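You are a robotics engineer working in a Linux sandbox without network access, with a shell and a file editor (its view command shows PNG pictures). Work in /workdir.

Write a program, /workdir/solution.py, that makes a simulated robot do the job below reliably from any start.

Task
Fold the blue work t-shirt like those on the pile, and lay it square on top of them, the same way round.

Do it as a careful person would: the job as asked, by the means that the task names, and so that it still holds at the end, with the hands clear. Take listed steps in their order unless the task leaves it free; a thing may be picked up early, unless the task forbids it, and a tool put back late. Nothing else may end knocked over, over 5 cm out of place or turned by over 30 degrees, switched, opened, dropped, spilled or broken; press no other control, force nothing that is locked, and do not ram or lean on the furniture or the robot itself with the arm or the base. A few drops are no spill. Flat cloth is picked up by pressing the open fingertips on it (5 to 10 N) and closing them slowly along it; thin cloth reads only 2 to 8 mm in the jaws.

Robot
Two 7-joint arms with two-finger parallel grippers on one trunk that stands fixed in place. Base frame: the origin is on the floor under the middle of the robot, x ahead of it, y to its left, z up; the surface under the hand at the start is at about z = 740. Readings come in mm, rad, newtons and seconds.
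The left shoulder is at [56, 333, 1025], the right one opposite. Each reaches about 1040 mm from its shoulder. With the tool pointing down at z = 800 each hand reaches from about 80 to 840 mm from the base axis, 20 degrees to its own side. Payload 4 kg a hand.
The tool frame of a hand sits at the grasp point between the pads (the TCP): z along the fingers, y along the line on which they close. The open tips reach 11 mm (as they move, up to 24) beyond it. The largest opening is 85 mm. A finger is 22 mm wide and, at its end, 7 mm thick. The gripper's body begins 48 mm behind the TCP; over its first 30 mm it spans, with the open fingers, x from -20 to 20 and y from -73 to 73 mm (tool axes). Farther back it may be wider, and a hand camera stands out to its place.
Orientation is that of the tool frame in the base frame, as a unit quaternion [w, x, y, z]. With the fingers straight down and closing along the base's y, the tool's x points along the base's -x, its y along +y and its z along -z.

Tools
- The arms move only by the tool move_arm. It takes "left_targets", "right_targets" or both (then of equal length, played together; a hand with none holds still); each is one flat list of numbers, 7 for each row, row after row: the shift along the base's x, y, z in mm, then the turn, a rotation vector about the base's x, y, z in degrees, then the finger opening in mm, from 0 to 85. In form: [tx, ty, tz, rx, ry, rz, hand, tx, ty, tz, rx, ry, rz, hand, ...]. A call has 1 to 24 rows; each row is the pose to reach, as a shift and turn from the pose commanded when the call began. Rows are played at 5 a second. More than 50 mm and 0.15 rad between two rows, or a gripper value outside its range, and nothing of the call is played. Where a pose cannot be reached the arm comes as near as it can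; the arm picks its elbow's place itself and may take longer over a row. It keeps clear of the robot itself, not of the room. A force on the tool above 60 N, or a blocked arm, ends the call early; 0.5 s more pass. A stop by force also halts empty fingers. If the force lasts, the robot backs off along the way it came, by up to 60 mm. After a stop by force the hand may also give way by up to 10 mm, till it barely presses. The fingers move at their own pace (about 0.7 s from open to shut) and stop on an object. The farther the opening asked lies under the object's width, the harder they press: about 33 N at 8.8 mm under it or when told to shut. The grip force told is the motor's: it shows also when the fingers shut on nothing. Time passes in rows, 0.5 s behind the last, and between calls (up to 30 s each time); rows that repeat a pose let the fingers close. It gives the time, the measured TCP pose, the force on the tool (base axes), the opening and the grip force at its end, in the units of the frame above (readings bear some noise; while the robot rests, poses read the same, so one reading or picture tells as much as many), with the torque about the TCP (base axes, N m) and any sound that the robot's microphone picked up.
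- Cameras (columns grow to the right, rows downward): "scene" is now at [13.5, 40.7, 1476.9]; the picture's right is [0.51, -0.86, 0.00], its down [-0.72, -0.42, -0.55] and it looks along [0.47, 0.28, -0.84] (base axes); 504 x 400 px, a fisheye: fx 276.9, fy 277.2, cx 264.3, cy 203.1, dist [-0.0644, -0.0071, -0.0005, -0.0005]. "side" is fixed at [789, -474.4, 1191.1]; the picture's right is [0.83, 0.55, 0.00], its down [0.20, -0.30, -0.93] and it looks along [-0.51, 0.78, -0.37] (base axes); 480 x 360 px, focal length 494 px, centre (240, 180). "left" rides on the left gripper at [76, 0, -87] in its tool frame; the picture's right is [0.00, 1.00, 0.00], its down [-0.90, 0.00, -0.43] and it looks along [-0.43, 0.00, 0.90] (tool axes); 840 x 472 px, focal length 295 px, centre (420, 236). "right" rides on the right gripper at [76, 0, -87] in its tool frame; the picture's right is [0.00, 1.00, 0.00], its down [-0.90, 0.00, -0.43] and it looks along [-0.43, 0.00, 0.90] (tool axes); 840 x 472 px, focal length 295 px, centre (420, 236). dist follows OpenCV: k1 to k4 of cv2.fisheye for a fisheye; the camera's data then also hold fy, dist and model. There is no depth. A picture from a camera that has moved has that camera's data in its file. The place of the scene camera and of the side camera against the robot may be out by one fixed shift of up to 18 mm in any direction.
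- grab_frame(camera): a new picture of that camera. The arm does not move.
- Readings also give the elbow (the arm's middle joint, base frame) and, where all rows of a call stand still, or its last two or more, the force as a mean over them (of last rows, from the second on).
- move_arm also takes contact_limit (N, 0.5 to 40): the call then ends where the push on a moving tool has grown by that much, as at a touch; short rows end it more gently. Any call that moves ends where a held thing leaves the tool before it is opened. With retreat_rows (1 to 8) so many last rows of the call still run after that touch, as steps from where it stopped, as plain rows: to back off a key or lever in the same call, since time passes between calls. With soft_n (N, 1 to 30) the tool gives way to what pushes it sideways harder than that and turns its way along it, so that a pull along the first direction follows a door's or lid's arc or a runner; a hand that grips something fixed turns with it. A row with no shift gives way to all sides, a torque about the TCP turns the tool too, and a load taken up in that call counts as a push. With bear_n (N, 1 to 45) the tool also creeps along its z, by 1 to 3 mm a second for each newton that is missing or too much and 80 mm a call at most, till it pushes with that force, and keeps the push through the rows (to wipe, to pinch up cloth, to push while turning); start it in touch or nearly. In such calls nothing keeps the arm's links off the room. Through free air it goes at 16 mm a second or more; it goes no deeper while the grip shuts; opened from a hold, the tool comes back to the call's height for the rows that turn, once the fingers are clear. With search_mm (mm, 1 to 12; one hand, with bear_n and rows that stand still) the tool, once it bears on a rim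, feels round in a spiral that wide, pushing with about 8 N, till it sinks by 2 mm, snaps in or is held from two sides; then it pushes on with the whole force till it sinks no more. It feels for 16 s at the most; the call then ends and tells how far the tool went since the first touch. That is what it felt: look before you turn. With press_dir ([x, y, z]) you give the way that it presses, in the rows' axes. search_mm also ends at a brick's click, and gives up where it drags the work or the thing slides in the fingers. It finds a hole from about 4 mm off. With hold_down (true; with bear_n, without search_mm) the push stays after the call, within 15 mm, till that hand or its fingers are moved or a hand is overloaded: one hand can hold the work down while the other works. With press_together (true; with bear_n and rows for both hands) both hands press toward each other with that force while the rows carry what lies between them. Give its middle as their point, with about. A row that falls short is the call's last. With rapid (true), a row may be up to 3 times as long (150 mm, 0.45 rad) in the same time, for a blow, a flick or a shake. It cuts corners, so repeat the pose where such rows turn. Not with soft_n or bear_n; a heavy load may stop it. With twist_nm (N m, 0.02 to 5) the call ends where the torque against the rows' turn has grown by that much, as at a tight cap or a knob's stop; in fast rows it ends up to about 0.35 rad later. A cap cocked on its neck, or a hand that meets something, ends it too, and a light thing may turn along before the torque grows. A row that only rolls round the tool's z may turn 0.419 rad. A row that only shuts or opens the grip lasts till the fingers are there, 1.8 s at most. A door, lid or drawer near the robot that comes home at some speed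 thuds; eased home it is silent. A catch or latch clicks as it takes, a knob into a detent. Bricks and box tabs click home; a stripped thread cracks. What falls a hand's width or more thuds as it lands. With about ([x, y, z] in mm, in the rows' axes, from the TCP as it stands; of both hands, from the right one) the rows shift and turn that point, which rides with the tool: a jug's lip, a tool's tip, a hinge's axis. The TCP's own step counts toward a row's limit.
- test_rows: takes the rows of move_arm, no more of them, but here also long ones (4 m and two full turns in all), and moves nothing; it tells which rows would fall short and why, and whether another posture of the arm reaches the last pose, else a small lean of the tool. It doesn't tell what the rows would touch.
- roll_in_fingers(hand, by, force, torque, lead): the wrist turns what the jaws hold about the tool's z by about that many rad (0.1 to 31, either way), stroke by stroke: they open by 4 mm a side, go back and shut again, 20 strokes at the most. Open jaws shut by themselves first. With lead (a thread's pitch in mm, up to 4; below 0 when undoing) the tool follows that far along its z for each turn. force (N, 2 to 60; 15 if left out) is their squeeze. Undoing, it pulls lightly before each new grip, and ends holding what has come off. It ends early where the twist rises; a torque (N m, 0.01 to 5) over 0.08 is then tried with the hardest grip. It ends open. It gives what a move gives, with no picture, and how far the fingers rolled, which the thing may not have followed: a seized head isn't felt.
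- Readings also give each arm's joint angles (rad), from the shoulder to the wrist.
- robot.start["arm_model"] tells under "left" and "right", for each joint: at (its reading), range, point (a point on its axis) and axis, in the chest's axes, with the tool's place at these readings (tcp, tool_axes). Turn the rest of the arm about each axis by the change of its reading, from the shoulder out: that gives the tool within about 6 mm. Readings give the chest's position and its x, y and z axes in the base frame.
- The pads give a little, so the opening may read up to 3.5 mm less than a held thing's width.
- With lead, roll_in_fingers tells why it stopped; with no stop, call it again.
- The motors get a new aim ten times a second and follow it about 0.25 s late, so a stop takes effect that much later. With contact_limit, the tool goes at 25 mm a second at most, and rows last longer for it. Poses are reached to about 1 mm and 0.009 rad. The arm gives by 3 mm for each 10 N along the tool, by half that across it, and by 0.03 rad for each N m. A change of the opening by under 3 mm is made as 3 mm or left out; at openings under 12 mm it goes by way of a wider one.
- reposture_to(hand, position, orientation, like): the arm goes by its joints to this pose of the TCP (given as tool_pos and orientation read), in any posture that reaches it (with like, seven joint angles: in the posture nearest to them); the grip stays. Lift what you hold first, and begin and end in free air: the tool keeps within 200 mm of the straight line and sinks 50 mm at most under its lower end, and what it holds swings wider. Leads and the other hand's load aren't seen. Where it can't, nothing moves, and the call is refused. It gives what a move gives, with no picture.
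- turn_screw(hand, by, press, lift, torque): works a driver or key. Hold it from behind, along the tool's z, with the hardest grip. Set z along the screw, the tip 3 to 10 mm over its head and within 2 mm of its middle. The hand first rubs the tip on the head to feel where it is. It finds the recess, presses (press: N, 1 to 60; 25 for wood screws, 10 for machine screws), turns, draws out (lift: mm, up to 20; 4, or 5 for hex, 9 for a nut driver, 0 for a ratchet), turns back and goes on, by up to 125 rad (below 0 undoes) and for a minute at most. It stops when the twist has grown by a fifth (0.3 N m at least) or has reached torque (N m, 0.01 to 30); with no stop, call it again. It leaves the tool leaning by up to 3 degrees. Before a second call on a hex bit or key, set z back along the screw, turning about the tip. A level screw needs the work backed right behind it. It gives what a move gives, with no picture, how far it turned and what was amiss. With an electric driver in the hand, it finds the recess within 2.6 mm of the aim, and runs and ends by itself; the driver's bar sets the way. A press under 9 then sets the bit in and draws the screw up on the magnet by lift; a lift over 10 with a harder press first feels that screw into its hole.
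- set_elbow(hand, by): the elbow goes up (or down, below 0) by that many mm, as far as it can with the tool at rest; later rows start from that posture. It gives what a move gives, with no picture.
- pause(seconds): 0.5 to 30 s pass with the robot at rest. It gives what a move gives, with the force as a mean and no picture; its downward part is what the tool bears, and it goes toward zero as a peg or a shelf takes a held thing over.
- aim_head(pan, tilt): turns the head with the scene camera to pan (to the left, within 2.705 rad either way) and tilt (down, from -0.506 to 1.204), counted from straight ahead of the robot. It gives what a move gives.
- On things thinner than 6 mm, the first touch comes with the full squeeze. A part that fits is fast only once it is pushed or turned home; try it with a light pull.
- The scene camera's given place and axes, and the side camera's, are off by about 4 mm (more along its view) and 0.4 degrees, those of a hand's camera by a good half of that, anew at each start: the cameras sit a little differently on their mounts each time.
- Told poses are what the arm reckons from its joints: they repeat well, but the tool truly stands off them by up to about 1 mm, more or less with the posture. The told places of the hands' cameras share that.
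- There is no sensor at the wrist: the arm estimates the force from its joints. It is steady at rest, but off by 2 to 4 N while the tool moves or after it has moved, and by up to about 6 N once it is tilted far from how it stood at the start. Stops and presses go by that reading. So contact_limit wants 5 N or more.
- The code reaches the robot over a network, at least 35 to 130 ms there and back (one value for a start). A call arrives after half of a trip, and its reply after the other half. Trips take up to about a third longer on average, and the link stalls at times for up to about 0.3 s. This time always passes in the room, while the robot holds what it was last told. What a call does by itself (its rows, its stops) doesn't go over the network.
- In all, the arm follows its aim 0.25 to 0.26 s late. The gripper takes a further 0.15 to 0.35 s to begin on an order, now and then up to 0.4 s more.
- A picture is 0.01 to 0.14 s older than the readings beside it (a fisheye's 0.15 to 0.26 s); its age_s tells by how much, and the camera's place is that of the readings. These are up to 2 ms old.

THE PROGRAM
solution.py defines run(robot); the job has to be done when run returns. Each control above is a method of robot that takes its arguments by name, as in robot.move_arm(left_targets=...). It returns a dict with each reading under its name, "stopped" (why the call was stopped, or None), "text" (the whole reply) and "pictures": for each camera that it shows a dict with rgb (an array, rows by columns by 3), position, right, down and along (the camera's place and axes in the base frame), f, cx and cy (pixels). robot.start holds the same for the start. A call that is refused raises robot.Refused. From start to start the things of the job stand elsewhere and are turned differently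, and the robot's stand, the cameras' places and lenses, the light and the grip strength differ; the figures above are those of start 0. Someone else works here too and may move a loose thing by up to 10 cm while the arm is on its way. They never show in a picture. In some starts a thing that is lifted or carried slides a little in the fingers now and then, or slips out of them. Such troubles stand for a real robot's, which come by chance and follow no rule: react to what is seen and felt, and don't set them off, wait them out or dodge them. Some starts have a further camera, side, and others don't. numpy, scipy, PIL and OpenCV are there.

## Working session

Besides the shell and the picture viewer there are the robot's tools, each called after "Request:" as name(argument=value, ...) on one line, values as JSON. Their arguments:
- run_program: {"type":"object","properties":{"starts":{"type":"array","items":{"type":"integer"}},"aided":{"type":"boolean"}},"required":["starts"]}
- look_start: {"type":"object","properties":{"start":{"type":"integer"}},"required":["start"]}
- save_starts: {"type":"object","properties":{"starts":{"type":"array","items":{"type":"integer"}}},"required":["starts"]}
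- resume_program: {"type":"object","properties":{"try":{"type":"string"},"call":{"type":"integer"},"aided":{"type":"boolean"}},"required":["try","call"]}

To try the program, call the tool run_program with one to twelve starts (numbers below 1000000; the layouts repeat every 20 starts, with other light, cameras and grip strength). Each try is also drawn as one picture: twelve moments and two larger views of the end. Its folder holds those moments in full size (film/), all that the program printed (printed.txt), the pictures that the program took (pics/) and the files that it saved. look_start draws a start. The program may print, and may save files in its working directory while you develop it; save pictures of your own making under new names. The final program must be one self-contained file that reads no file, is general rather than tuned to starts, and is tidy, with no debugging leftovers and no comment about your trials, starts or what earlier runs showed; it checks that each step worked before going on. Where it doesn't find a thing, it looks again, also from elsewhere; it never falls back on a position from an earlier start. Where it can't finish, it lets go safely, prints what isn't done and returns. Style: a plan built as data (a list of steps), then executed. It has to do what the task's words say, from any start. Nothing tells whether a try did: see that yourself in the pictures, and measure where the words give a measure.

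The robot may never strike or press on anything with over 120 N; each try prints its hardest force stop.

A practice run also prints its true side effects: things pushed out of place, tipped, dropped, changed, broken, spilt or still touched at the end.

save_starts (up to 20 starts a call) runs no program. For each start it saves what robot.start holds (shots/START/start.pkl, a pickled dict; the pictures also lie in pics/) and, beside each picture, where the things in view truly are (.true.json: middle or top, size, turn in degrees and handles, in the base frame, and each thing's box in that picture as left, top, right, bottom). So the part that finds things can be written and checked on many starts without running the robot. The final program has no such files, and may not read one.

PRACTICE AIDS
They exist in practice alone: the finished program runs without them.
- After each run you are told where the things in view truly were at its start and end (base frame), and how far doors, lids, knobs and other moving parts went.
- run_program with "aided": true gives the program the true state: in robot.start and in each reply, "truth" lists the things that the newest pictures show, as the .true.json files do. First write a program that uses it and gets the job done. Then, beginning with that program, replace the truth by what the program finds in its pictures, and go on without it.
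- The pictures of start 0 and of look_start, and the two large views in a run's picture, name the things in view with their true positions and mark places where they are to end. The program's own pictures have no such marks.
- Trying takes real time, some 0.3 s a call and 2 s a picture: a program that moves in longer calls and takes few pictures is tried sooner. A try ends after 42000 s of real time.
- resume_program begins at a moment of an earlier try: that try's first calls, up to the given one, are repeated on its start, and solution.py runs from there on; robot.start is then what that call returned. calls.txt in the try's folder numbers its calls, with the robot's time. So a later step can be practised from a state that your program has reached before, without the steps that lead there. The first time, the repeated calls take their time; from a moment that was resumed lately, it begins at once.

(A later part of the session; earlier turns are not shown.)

View /workdir/v/m.png

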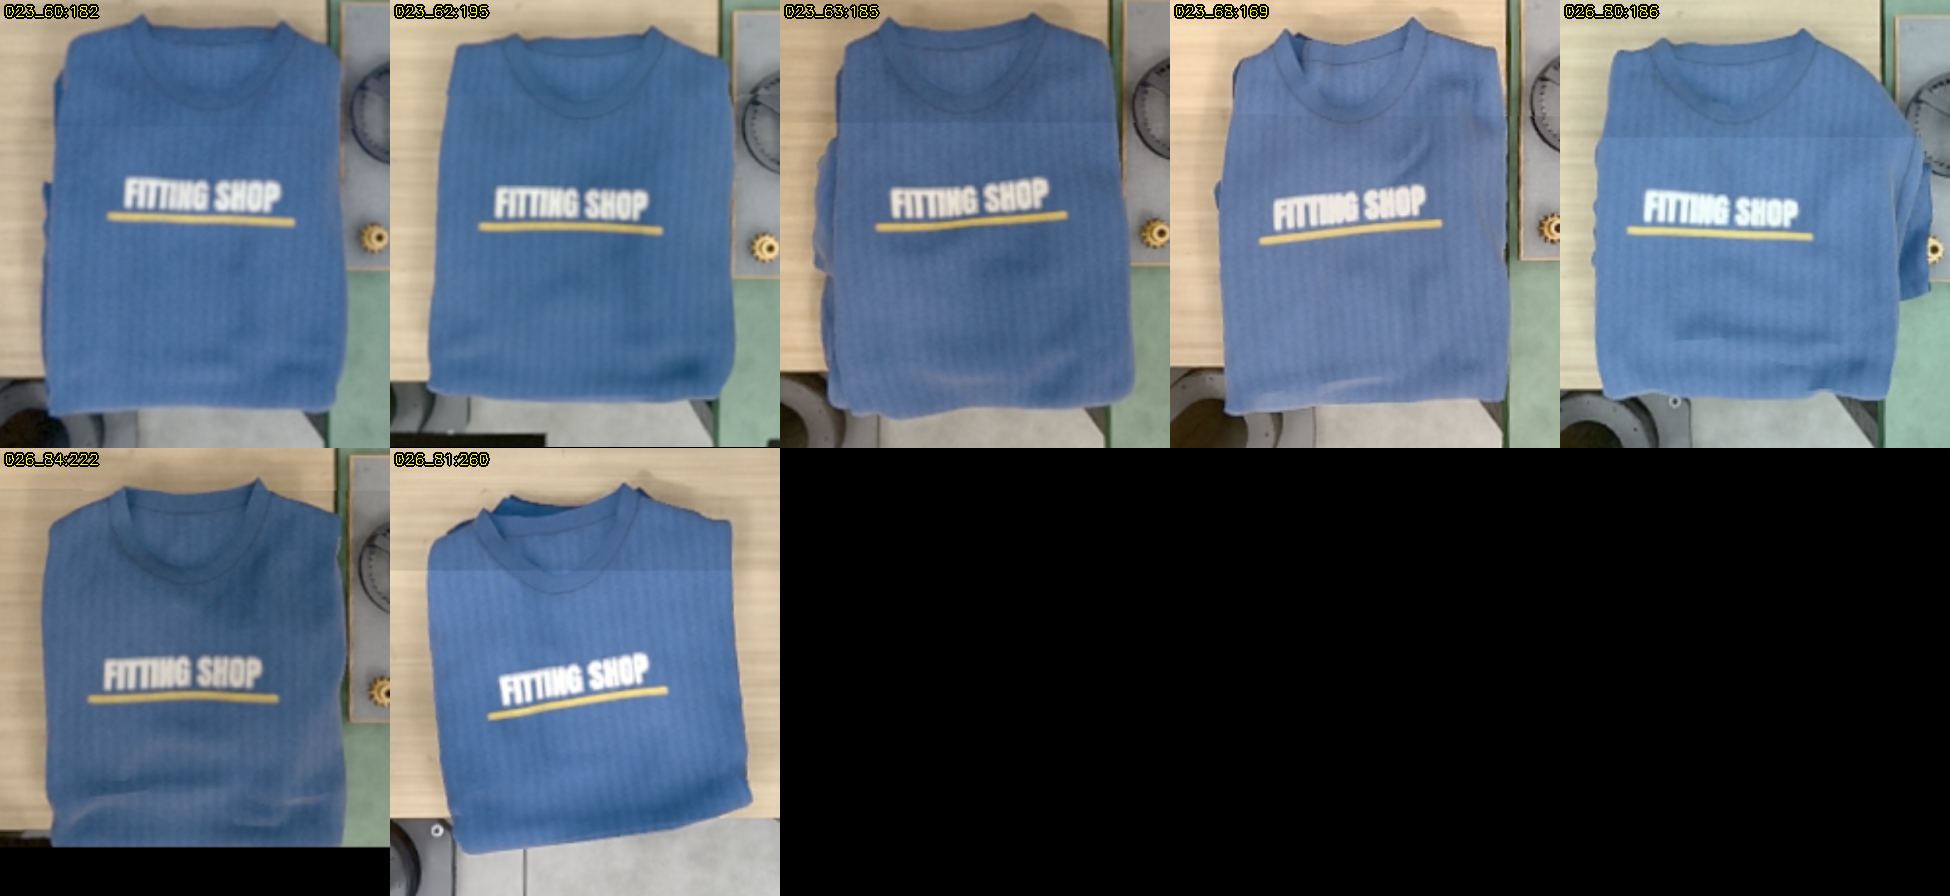

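```bash
cd /workdir && wc -l src/*.py && cat src/a_base.py
```

```text
  303 src/a_base.py
  122 src/b_vision.py
  531 src/c_steps.py
   46 src/dev_tail.py
   13 src/t_survey.py
    1 src/variants.py
 1016 total
"""Fold the crumpled t-shirt like those on the pile and lay it on top of them.

The shirt is opened by its sleeves, laid out face down by its hem, folded in at
the sides and in half, turned on the table, and carried by its fold to the pile,
where it comes down face up.

Places are those of the fingertips in the base frame, in mm. Angles are in degrees.
"""
from collections import Counter, namedtuple
from contextlib import suppress

import cv2
import numpy as np
from scipy import ndimage, stats
from scipy.spatial.transform import Rotation

HANDS = ("left", "right")
SIDE = {"left": 1, "right": -1}

# The robot.
SHOULDER = {"left": np.array([60.0, 330, 1025]), "right": np.array([60.0, -330, 1025])}
UPPER_ARM, FOREARM, HAND = 421.0, 314.0, 332.0
TIP = 22.0                  # from the TCP to the ends of nearly shut fingers
NEAREST_X = 230.0           # a low hand comes no closer to the trunk than this
EASY_POSTURE = [0, 0.4, 0, 1.4, 0, 1.3, 0]
TOOL_DOWN = Rotation.from_quat([1, 0, 0, 0])
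NOMINAL_TABLE = 740.0
DOWN = [0, 0, -1]


class Trouble(Exception):
    """A step did not work. If back_to names an earlier step, the work goes on from there."""

    def __init__(self, why, back_to=None):
        super().__init__(why)
        self.back_to = back_to


# ------------------------------------------------------------------ geometry

def unit(vector):
    return np.asarray(vector, float) / np.linalg.norm(vector)


def heading(vector):
    return np.degrees(np.arctan2(vector[1], vector[0]))


def toward(angle):
    return np.array([np.cos(np.radians(angle)), np.sin(np.radians(angle))])


def wrapped(angle):
    return (angle + 180) % 360 - 180


def lifted(place, z):
    return np.array([place[0], place[1], z], float)


class Frame:
    """A place and a heading on the table: u runs along the heading, v to its left."""

    def __init__(self, origin, angle):
        self.origin, self.angle = np.array(origin[:2], float), angle
        self.u, self.v = toward(angle), toward(angle + 90)

    def at(self, u, v=0.0):
        return self.origin + np.multiply.outer(u, self.u) + np.multiply.outer(v, self.v)

    def local(self, points):
        return (np.asarray(points)[..., :2] - self.origin) @ np.c_[self.u, self.v]

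    def moved(self, u, v=0.0, turn=0.0):
        return Frame(self.at(u, v), self.angle + turn)

    def part_way(self, other, share):
        return Frame(self.origin + share * (other.origin - self.origin), self.angle + share * (other.angle - self.angle))


def shortening(opening):
    """How far the ends of the fingers fall short of TIP at an opening."""
    return 55 - np.sqrt(57 ** 2 - (opening / 2 - 5) ** 2)


def bearing(hand, place):
    return heading(np.asarray(place)[:2] - SHOULDER[hand][:2])


def distance(hand, place):
    return np.linalg.norm(np.asarray(place)[:2] - SHOULDER[hand][:2])


def needed_lean(hand, tip):
    """The least lean of the tool, away from the shoulder, that lets the arm reach the tip."""
    lean = np.radians(np.arange(-40, 112, 0.25))
    out = distance(hand, tip) - HAND * np.sin(lean)
    up = tip[2] - SHOULDER[hand][2] + HAND * np.cos(lean)
    span = np.hypot(out, up)
    opening = np.arccos(np.clip((span ** 2 + FOREARM ** 2 - UPPER_ARM ** 2) / (2 * span * FOREARM), -1, 1))
    wrist_bend = np.arctan2(up, out) - opening - lean + np.pi / 2
    cost = (0.05 * np.abs(np.degrees(lean)) + np.maximum(span - 700, 0) + np.maximum(300 - span, 0)
            + 300 * np.maximum(np.abs(wrist_bend) - 1.8, 0))
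    return np.degrees(lean[np.argmin(cost)])


def leaning(direction, lean):
    """The turn that swings a hanging tool's tip toward a heading."""
    return Rotation.from_rotvec(np.radians(lean) * lifted(toward(direction - 90), 0))


def natural_pose(hand, tip, yaw):
    """Fingers down, the camera toward yaw, leaning only as far as the reach asks.

    Where a hand comes close in front of the other arm's shoulder, its wrist stays farther out.
    """
    ahead = np.clip((-SIDE[hand] * tip[1] - 50) / 150, 0, 1) * np.clip(330 - tip[0], 0, 130)
    under_wrist = tip + np.array([ahead, 0, 0])
    return (leaning(180, np.degrees(ahead / HAND)) * leaning(bearing(hand, under_wrist), needed_lean(hand, under_wrist))
            * pitched(yaw, 0))


def pitched(yaw, pitch, tilt=0.0):
    """Pitch swings the tip toward yaw; tilt swings it to the left of that, along the line of closing."""
    angles = np.stack(np.broadcast_arrays(yaw, -pitch, tilt), -1)
    return Rotation.from_euler("ZYX", angles, degrees=True) * TOOL_DOWN


def level_pose(hand, tip, yaw, freedom, tilt=0.0, pitch=0.0):
    """A pose near yaw and pitch that reaches the tip with both fingertips level but for the tilt, and its yaw."""
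    yaws, pitches = (grid.ravel() for grid in np.meshgrid(yaw + np.arange(-freedom, freedom + 1, 3.0),
                                                          np.arange(-60, 61, 1.0)))
    poses = pitched(yaws, pitches, tilt)
    span = np.linalg.norm(tip - poses.apply([0, 0, HAND]) - SHOULDER[hand], axis=-1)
    cost = (np.abs(pitches - pitch) + np.maximum(np.abs(pitches) - 25, 0) + 0.4 * np.abs(yaws - yaw)
            + 10 * np.maximum(span - 712, 0) + 10 * np.maximum(280 - span, 0))
    best = np.argmin(cost)
    return poses[best], yaws[best]


# -------------------------------------------------------------------- motion

# A waypoint; what is left out stays. Without a pose the tool takes its natural one.
Way = namedtuple("Way", "tip yaw opening pose", defaults=(None,) * 4)


class Arms:
    """Moves the fingertips through waypoints and keeps track of what they hold."""

    def __init__(self, robot):
        self.robot, self.reading = robot, robot.start
        self.at = {}
        self.holding = set()
        for hand in HANDS:
            tip, pose = self.measured(hand)
            self.at[hand] = Way(tip, heading(pose.apply([1, 0, 0])), min(85.0, self.width(hand)), pose)

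    def _call(self, control, **arguments):
        try:
            return getattr(self.robot, control)(**arguments)
        except self.robot.Refused as refusal:
            raise Trouble("the robot refused %s (%s)" % (control, refusal)) from refusal

    def measured(self, hand):
        w, x, y, z = self.reading[hand + "_orientation"]
        pose = Rotation.from_quat([x, y, z, w])
        return np.array(self.reading[hand + "_tool_pos"], float) + pose.apply([0, 0, TIP]), pose

    def width(self, hand):
        return self.reading[hand + "_grip_width"]

    def squeeze(self, hand):
        return self.reading[hand + "_finger_force"]

    def tip(self, hand):
        return self.at[hand].tip

    def shifted(self, hand, shift):
        return Way(self.tip(hand) + shift, pose=self.at[hand].pose)

    def raised(self, hand, by):
        return Way(self.tip(hand) + [0, 0, by])

    def _take_measured(self, hand):
        tip, pose = self.measured(hand)
        self.at[hand] = self.at[hand]._replace(tip=tip, pose=pose)

    @staticmethod
    def _leg(hand, start, way):
        """The way from one waypoint to the next, as a function of the share that is done."""
        tip, yaw, opening = (old if new is None else new for old, new in zip(start[:3], way[:3]))
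        first = (start.pose * natural_pose(hand, start.tip, start.yaw).inv()).as_rotvec()
        last = np.zeros(3) if way.pose is None else (way.pose * natural_pose(hand, tip, yaw).inv()).as_rotvec()

        def at(share):
            now = [old + share * (new - old) for old, new in zip(start[:3], (np.asarray(tip, float), yaw, opening))]
            extra = Rotation.from_rotvec((1 - share) * first + share * last)
            return Way(*now, extra * natural_pose(hand, now[0], now[1]))
        return at

    def _rows(self, ways, step):
        """Cuts the hands' ways into rows of equal number, none longer than step."""
        rows = {hand: [self.at[hand]] for hand in ways}
        shares = np.linspace(0, 1, 25)
        for i in range(max(map(len, ways.values()))):
            legs = {hand: self._leg(hand, rows[hand][-1], way[min(i, len(way) - 1)]) for hand, way in ways.items()}
            effort = np.full(len(shares) - 1, 1e-6)
            for leg in legs.values():
                points = [leg(share) for share in shares]
                poses = Rotation.concatenate([point.pose for point in points])
                tcps = np.array([point.tip for point in points]) - poses.apply([0, 0, TIP])
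                effort = np.max([effort, (poses[1:] * poses[:-1].inv()).magnitude() / 0.13,
                                 np.linalg.norm(np.diff(tcps, axis=0), axis=1) / step], axis=0)
            done = np.r_[0, np.cumsum(effort)]
            count = max(1, int(np.ceil(done[-1] - 1e-3)))
            for share in np.interp(np.arange(1, count + 1) / count * done[-1], done, shares):
                for hand, leg in legs.items():
                    rows[hand].append(leg(share))
        return {hand: way[1:] for hand, way in rows.items()}

    def _play(self, rows, **options):
        for hand, ways in rows.items():
            now = self.at[hand]
            origin = now.tip - now.pose.apply([0, 0, TIP])
            numbers = [np.r_[way.tip - way.pose.apply([0, 0, TIP]) - origin,
                             (way.pose * now.pose.inv()).as_rotvec(degrees=True),
                             np.clip(way.opening, 0, 85)] for way in ways]
            options[hand + "_targets"] = np.round(numbers, 3).ravel().tolist()
        self.reading = self._call("move_arm", **options)
        stopped, missed = self.reading["stopped"], 0.0
        for hand, ways in rows.items():
            self.at[hand] = ways[-1]
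            off = np.linalg.norm(self.measured(hand)[0] - ways[-1].tip)
            if stopped or "bear_n" in options or off > 12:
                self._take_measured(hand)
            missed = max(missed, off)
        lost = {hand for hand in self.holding if self.width(hand) < 0.4}
        if lost:
            self.holding -= lost
            raise Trouble("the cloth slipped from the %s hand" % " and the ".join(sorted(lost)))
        if "contact_limit" not in options and (stopped or missed > 40):
            raise Trouble("an arm did not get through (%s)" % (stopped or "%.0f mm short" % missed))
        return bool(stopped)

    def move(self, ways, step=45.0, rest=0, **options):
        """Plays the hands' waypoints together. Tells whether a touch ended the move."""
        rows = self._rows({hand: way if isinstance(way, list) else [way] for hand, way in ways.items()}, step)
        rows = {hand: way + way[-1:] * rest for hand, way in rows.items()}
        return any(self._play({hand: way[i:i + 24] for hand, way in rows.items()}, **options)
                   for i in range(0, max(map(len, rows.values())), 24))

    def set_fingers(self, hands, opening, **options):
        if opening > 0:
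            self.holding -= set(hands)
        self._play({hand: [self.at[hand]._replace(opening=opening)] for hand in hands}, **options)

    def press(self, hands, force):
        """Lets fingertips that are close over a surface sink till they bear on it."""
        self._play({hand: [self.at[hand]] * 3 for hand in hands}, bear_n=force, press_dir=DOWN)

    def shut_slowly(self, hands, force):
        """Shuts the pressing fingers along the surface; the hand rises as they grow longer."""
        rows = {}
        for hand in hands:
            now = self.at[hand]
            rows[hand] = [now._replace(opening=opening, tip=now.tip + [0, 0, shortening(now.opening) - shortening(opening)])
                          for opening in now.opening * np.array([0.8, 0.6, 0.4, 0.2, 0, 0])]
        self._play(rows, bear_n=force, press_dir=DOWN)
        if any(self.width(hand) > 11 for hand in hands):
            self._play({hand: [self.at[hand]] * 2 for hand in hands}, bear_n=force, press_dir=DOWN)

    def touch_down(self, hand, lowest):
        """Lowers the hand till it touches. Tells whether it did."""
        return self.move({hand: self.shifted(hand, [0, 0, lowest - self.tip(hand)[2]])}, step=10, contact_limit=5)

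    def unwind(self, hand, way):
        """Brings an empty hand to a waypoint by its joints, into an easy posture."""
        pose = natural_pose(hand, way.tip, way.yaw) if way.pose is None else way.pose
        x, y, z, w = pose.as_quat().tolist()
        self.reading = self._call("reposture_to", hand=hand, position=(way.tip - pose.apply([0, 0, TIP])).tolist(),
                                  orientation=[w, x, y, z], like=EASY_POSTURE)
        self.at[hand] = self.at[hand]._replace(yaw=way.yaw)
        self._take_measured(hand)

    def is_wound_up(self, hand):
        joints = self.reading[hand + "_joint angles"]
        return max(abs(joints[0]), abs(joints[2]), abs(joints[4])) > 2 or joints[1] < -0.6

    def picture(self, camera):
        return self._call("grab_frame", camera=camera)["pictures"][camera]


def parked(hand):
    return Way(lifted(SHOULDER[hand][:2] + 430 * toward(40 * SIDE[hand]), 1100), 0)


def looking(y, pitch):
    """The right hand high over the table, with its camera facing down."""
    pose = pitched(0, pitch)
    wrist = SHOULDER["right"] + [260, np.clip(y - SHOULDER["right"][1], -400, 400), 505]
    return Way(wrist + pose.apply([0, 0, HAND]), 0, 85, pose)
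```

```bash
cd /workdir && cat src/b_vision.py
```

```text
# -------------------------------------------------------------------- vision

CELL = 2.0
GRID = np.stack(np.meshgrid(np.arange(100, 1100, CELL), np.arange(-1200, 1000, CELL), indexing="ij"), -1)
LAST_FREE_ROW = 280         # below this row of a hand's picture come its fingers


def cell_of(points):
    cells = np.round((np.asarray(points)[..., :2] - GRID[0, 0]) / CELL).astype(int)
    return tuple(np.moveaxis(np.clip(cells, 0, np.array(GRID.shape[:2]) - 1), -1, 0))


def filled(polygon):
    mask = np.zeros(GRID.shape[:2], np.uint8)
    return cv2.fillPoly(mask, [np.int32(np.stack(cell_of(polygon)[::-1], -1))], 1) > 0


def grown(mask, by):
    return ndimage.distance_transform_edt(~mask) * CELL <= by


def blobs(mask, least_area):
    """The connected parts of a mask, the largest first."""
    labels, _ = ndimage.label(mask)
    areas = np.bincount(labels.ravel())[1:] * CELL ** 2
    return [labels == i + 1 for i in np.argsort(-areas) if areas[i] >= least_area]


class TopView:
    """Pictures laid flat on one level and joined into a map."""

    def __init__(self, pictures, level):
        self.eyes = np.array([picture["position"] for picture in pictures], float)
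        self.level = level
        self.rgb = np.zeros(GRID.shape[:2] + (3,), np.float32)
        best = np.zeros(GRID.shape[:2])
        for picture in pictures:
            rays = np.dstack([GRID, np.full(best.shape, level)]) - picture["position"]
            depth = np.maximum(rays @ picture["along"], 1)
            column = picture["cx"] + picture["f"] * (rays @ picture["right"]) / depth
            row = picture["cy"] + picture["f"] * (rays @ picture["down"]) / depth
            rgb = np.float32(picture["rgb"])
            margin = np.min([column, rgb.shape[1] - 1 - column, row, LAST_FREE_ROW - row], axis=0)
            better = margin > best
            self.rgb[better] = cv2.remap(rgb, np.float32(column), np.float32(row), cv2.INTER_LINEAR)[better]
            best = np.maximum(best, margin)
        self.seen = best > 0
        red, green, blue = np.moveaxis(self.rgb, -1, 0)
        self.warmth = (red - blue) / (red + blue + 20)
        dye = ndimage.binary_opening((self.warmth < -0.12) & (blue > green))
        self.cloth = ndimage.binary_fill_holes(dye)
        self.logo = self.cloth & ~dye & (green > 1.5 * np.median(green[dye] if dye.any() else 0))

    def hidden_by(self, corners, top):
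        """What a block with these corners, standing on the map's level, covers in it."""
        tops = [eye[:2] + (corners - eye[:2]) * (eye[2] - self.level) / (eye[2] - top) for eye in self.eyes]
        return filled(cv2.convexHull(np.float32(np.vstack([corners, *tops])))[:, 0])

    def surface_around(self, mask):
        """The stretch of bare top, of one colour, that a thing lies on, with the thing."""
        ring = grown(mask, 40) & ~grown(self.cloth, 10) & self.seen
        hue = self.rgb[..., 0] / (self.rgb[..., 1] + 10)
        alike = self.seen
        for colour, spread in ((self.warmth, 0.07), (hue, 0.12)):
            alike = alike & (np.abs(colour - np.median(colour[ring])) < spread)
        top = blobs(ndimage.binary_opening(alike | grown(mask, 20), iterations=3), 0)[0]
        return ~np.any(blobs(~top, 2500), axis=0)


Box = namedtuple("Box", "frame length width")


class Shape:
    """A piece of cloth as seen from above."""

    def __init__(self, mask):
        self.mask, self.points = mask, GRID[mask]
        self.centre, self.area = self.points.mean(axis=0), len(self.points) * CELL ** 2
        self.depth = ndimage.distance_transform_edt(mask) * CELL

    def farthest(self, angle, inset=0.0):
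        """The point farthest along a heading of those that lie at least inset inside."""
        points = GRID[self.depth > inset]
        along = points @ toward(angle)
        return points[along > along.max() - CELL].mean(axis=0)

    def reach(self, origins, direction):
        """How far the cloth goes on from each origin in a direction."""
        inside = self.mask[cell_of(np.asarray(origins)[..., None, :] + np.outer(np.arange(800), direction))]
        return np.argmin(inside, axis=-1).astype(float)

    def corners(self, angle, inset=0.0):
        """The left and the right corner, as seen along a heading, of the end that lies the other way."""
        for _ in range(2):
            left, right = self.farthest(angle + 135), self.farthest(angle - 135)
            angle = heading(left - right) - 90
        return self.farthest(angle + 135, inset), self.farthest(angle - 135, inset)

    def spine(self):
        """The line of symmetry of a shirt that lies with its collar away: a frame at the collar, and the length."""
        frame, along = Frame(self.centre, 0), np.arange(-340, 341, 10.0)
        for _ in range(3):
            left, right = (self.reach(frame.at(along), side * frame.v) for side in (1, -1))
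            back, front = (np.median(self.reach(frame.at(0, [-60, 0, 60]), side * frame.u)) for side in (-1, 1))
            rows = (along > 50 - back) & (along < front - 70)
            slope, offset = stats.siegelslopes((left - right)[rows] / 2, along[rows])[:2]
            frame = frame.moved(0, offset, np.degrees(slope))
        top = self.reach(frame.at(0, np.arange(-100, 101, 5.0)), frame.u).max()
        return frame.moved(top), top + back

    def box(self, frame):
        """The rectangle of a folded shirt around a rough frame; it takes in the collar's tips."""
        along = np.arange(-100, 101, 10.0)
        for _ in range(3):
            left, right = (self.reach(frame.at(along), side * frame.v) for side in (1, -1))
            front, back = (self.reach(frame.at(0, along), side * frame.u) for side in (1, -1))
            slope = np.mean([np.median(edge[10:] - edge[:-10]) for edge in (left, -right, back)]) / 100
            front, back, left, right = front.max(), np.median(back), np.median(left), np.median(right)
            frame = Frame(frame.at((front - back) / 2, (left - right) / 2), frame.angle + np.degrees(slope))
        return Box(frame, front + back, left + right)
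```

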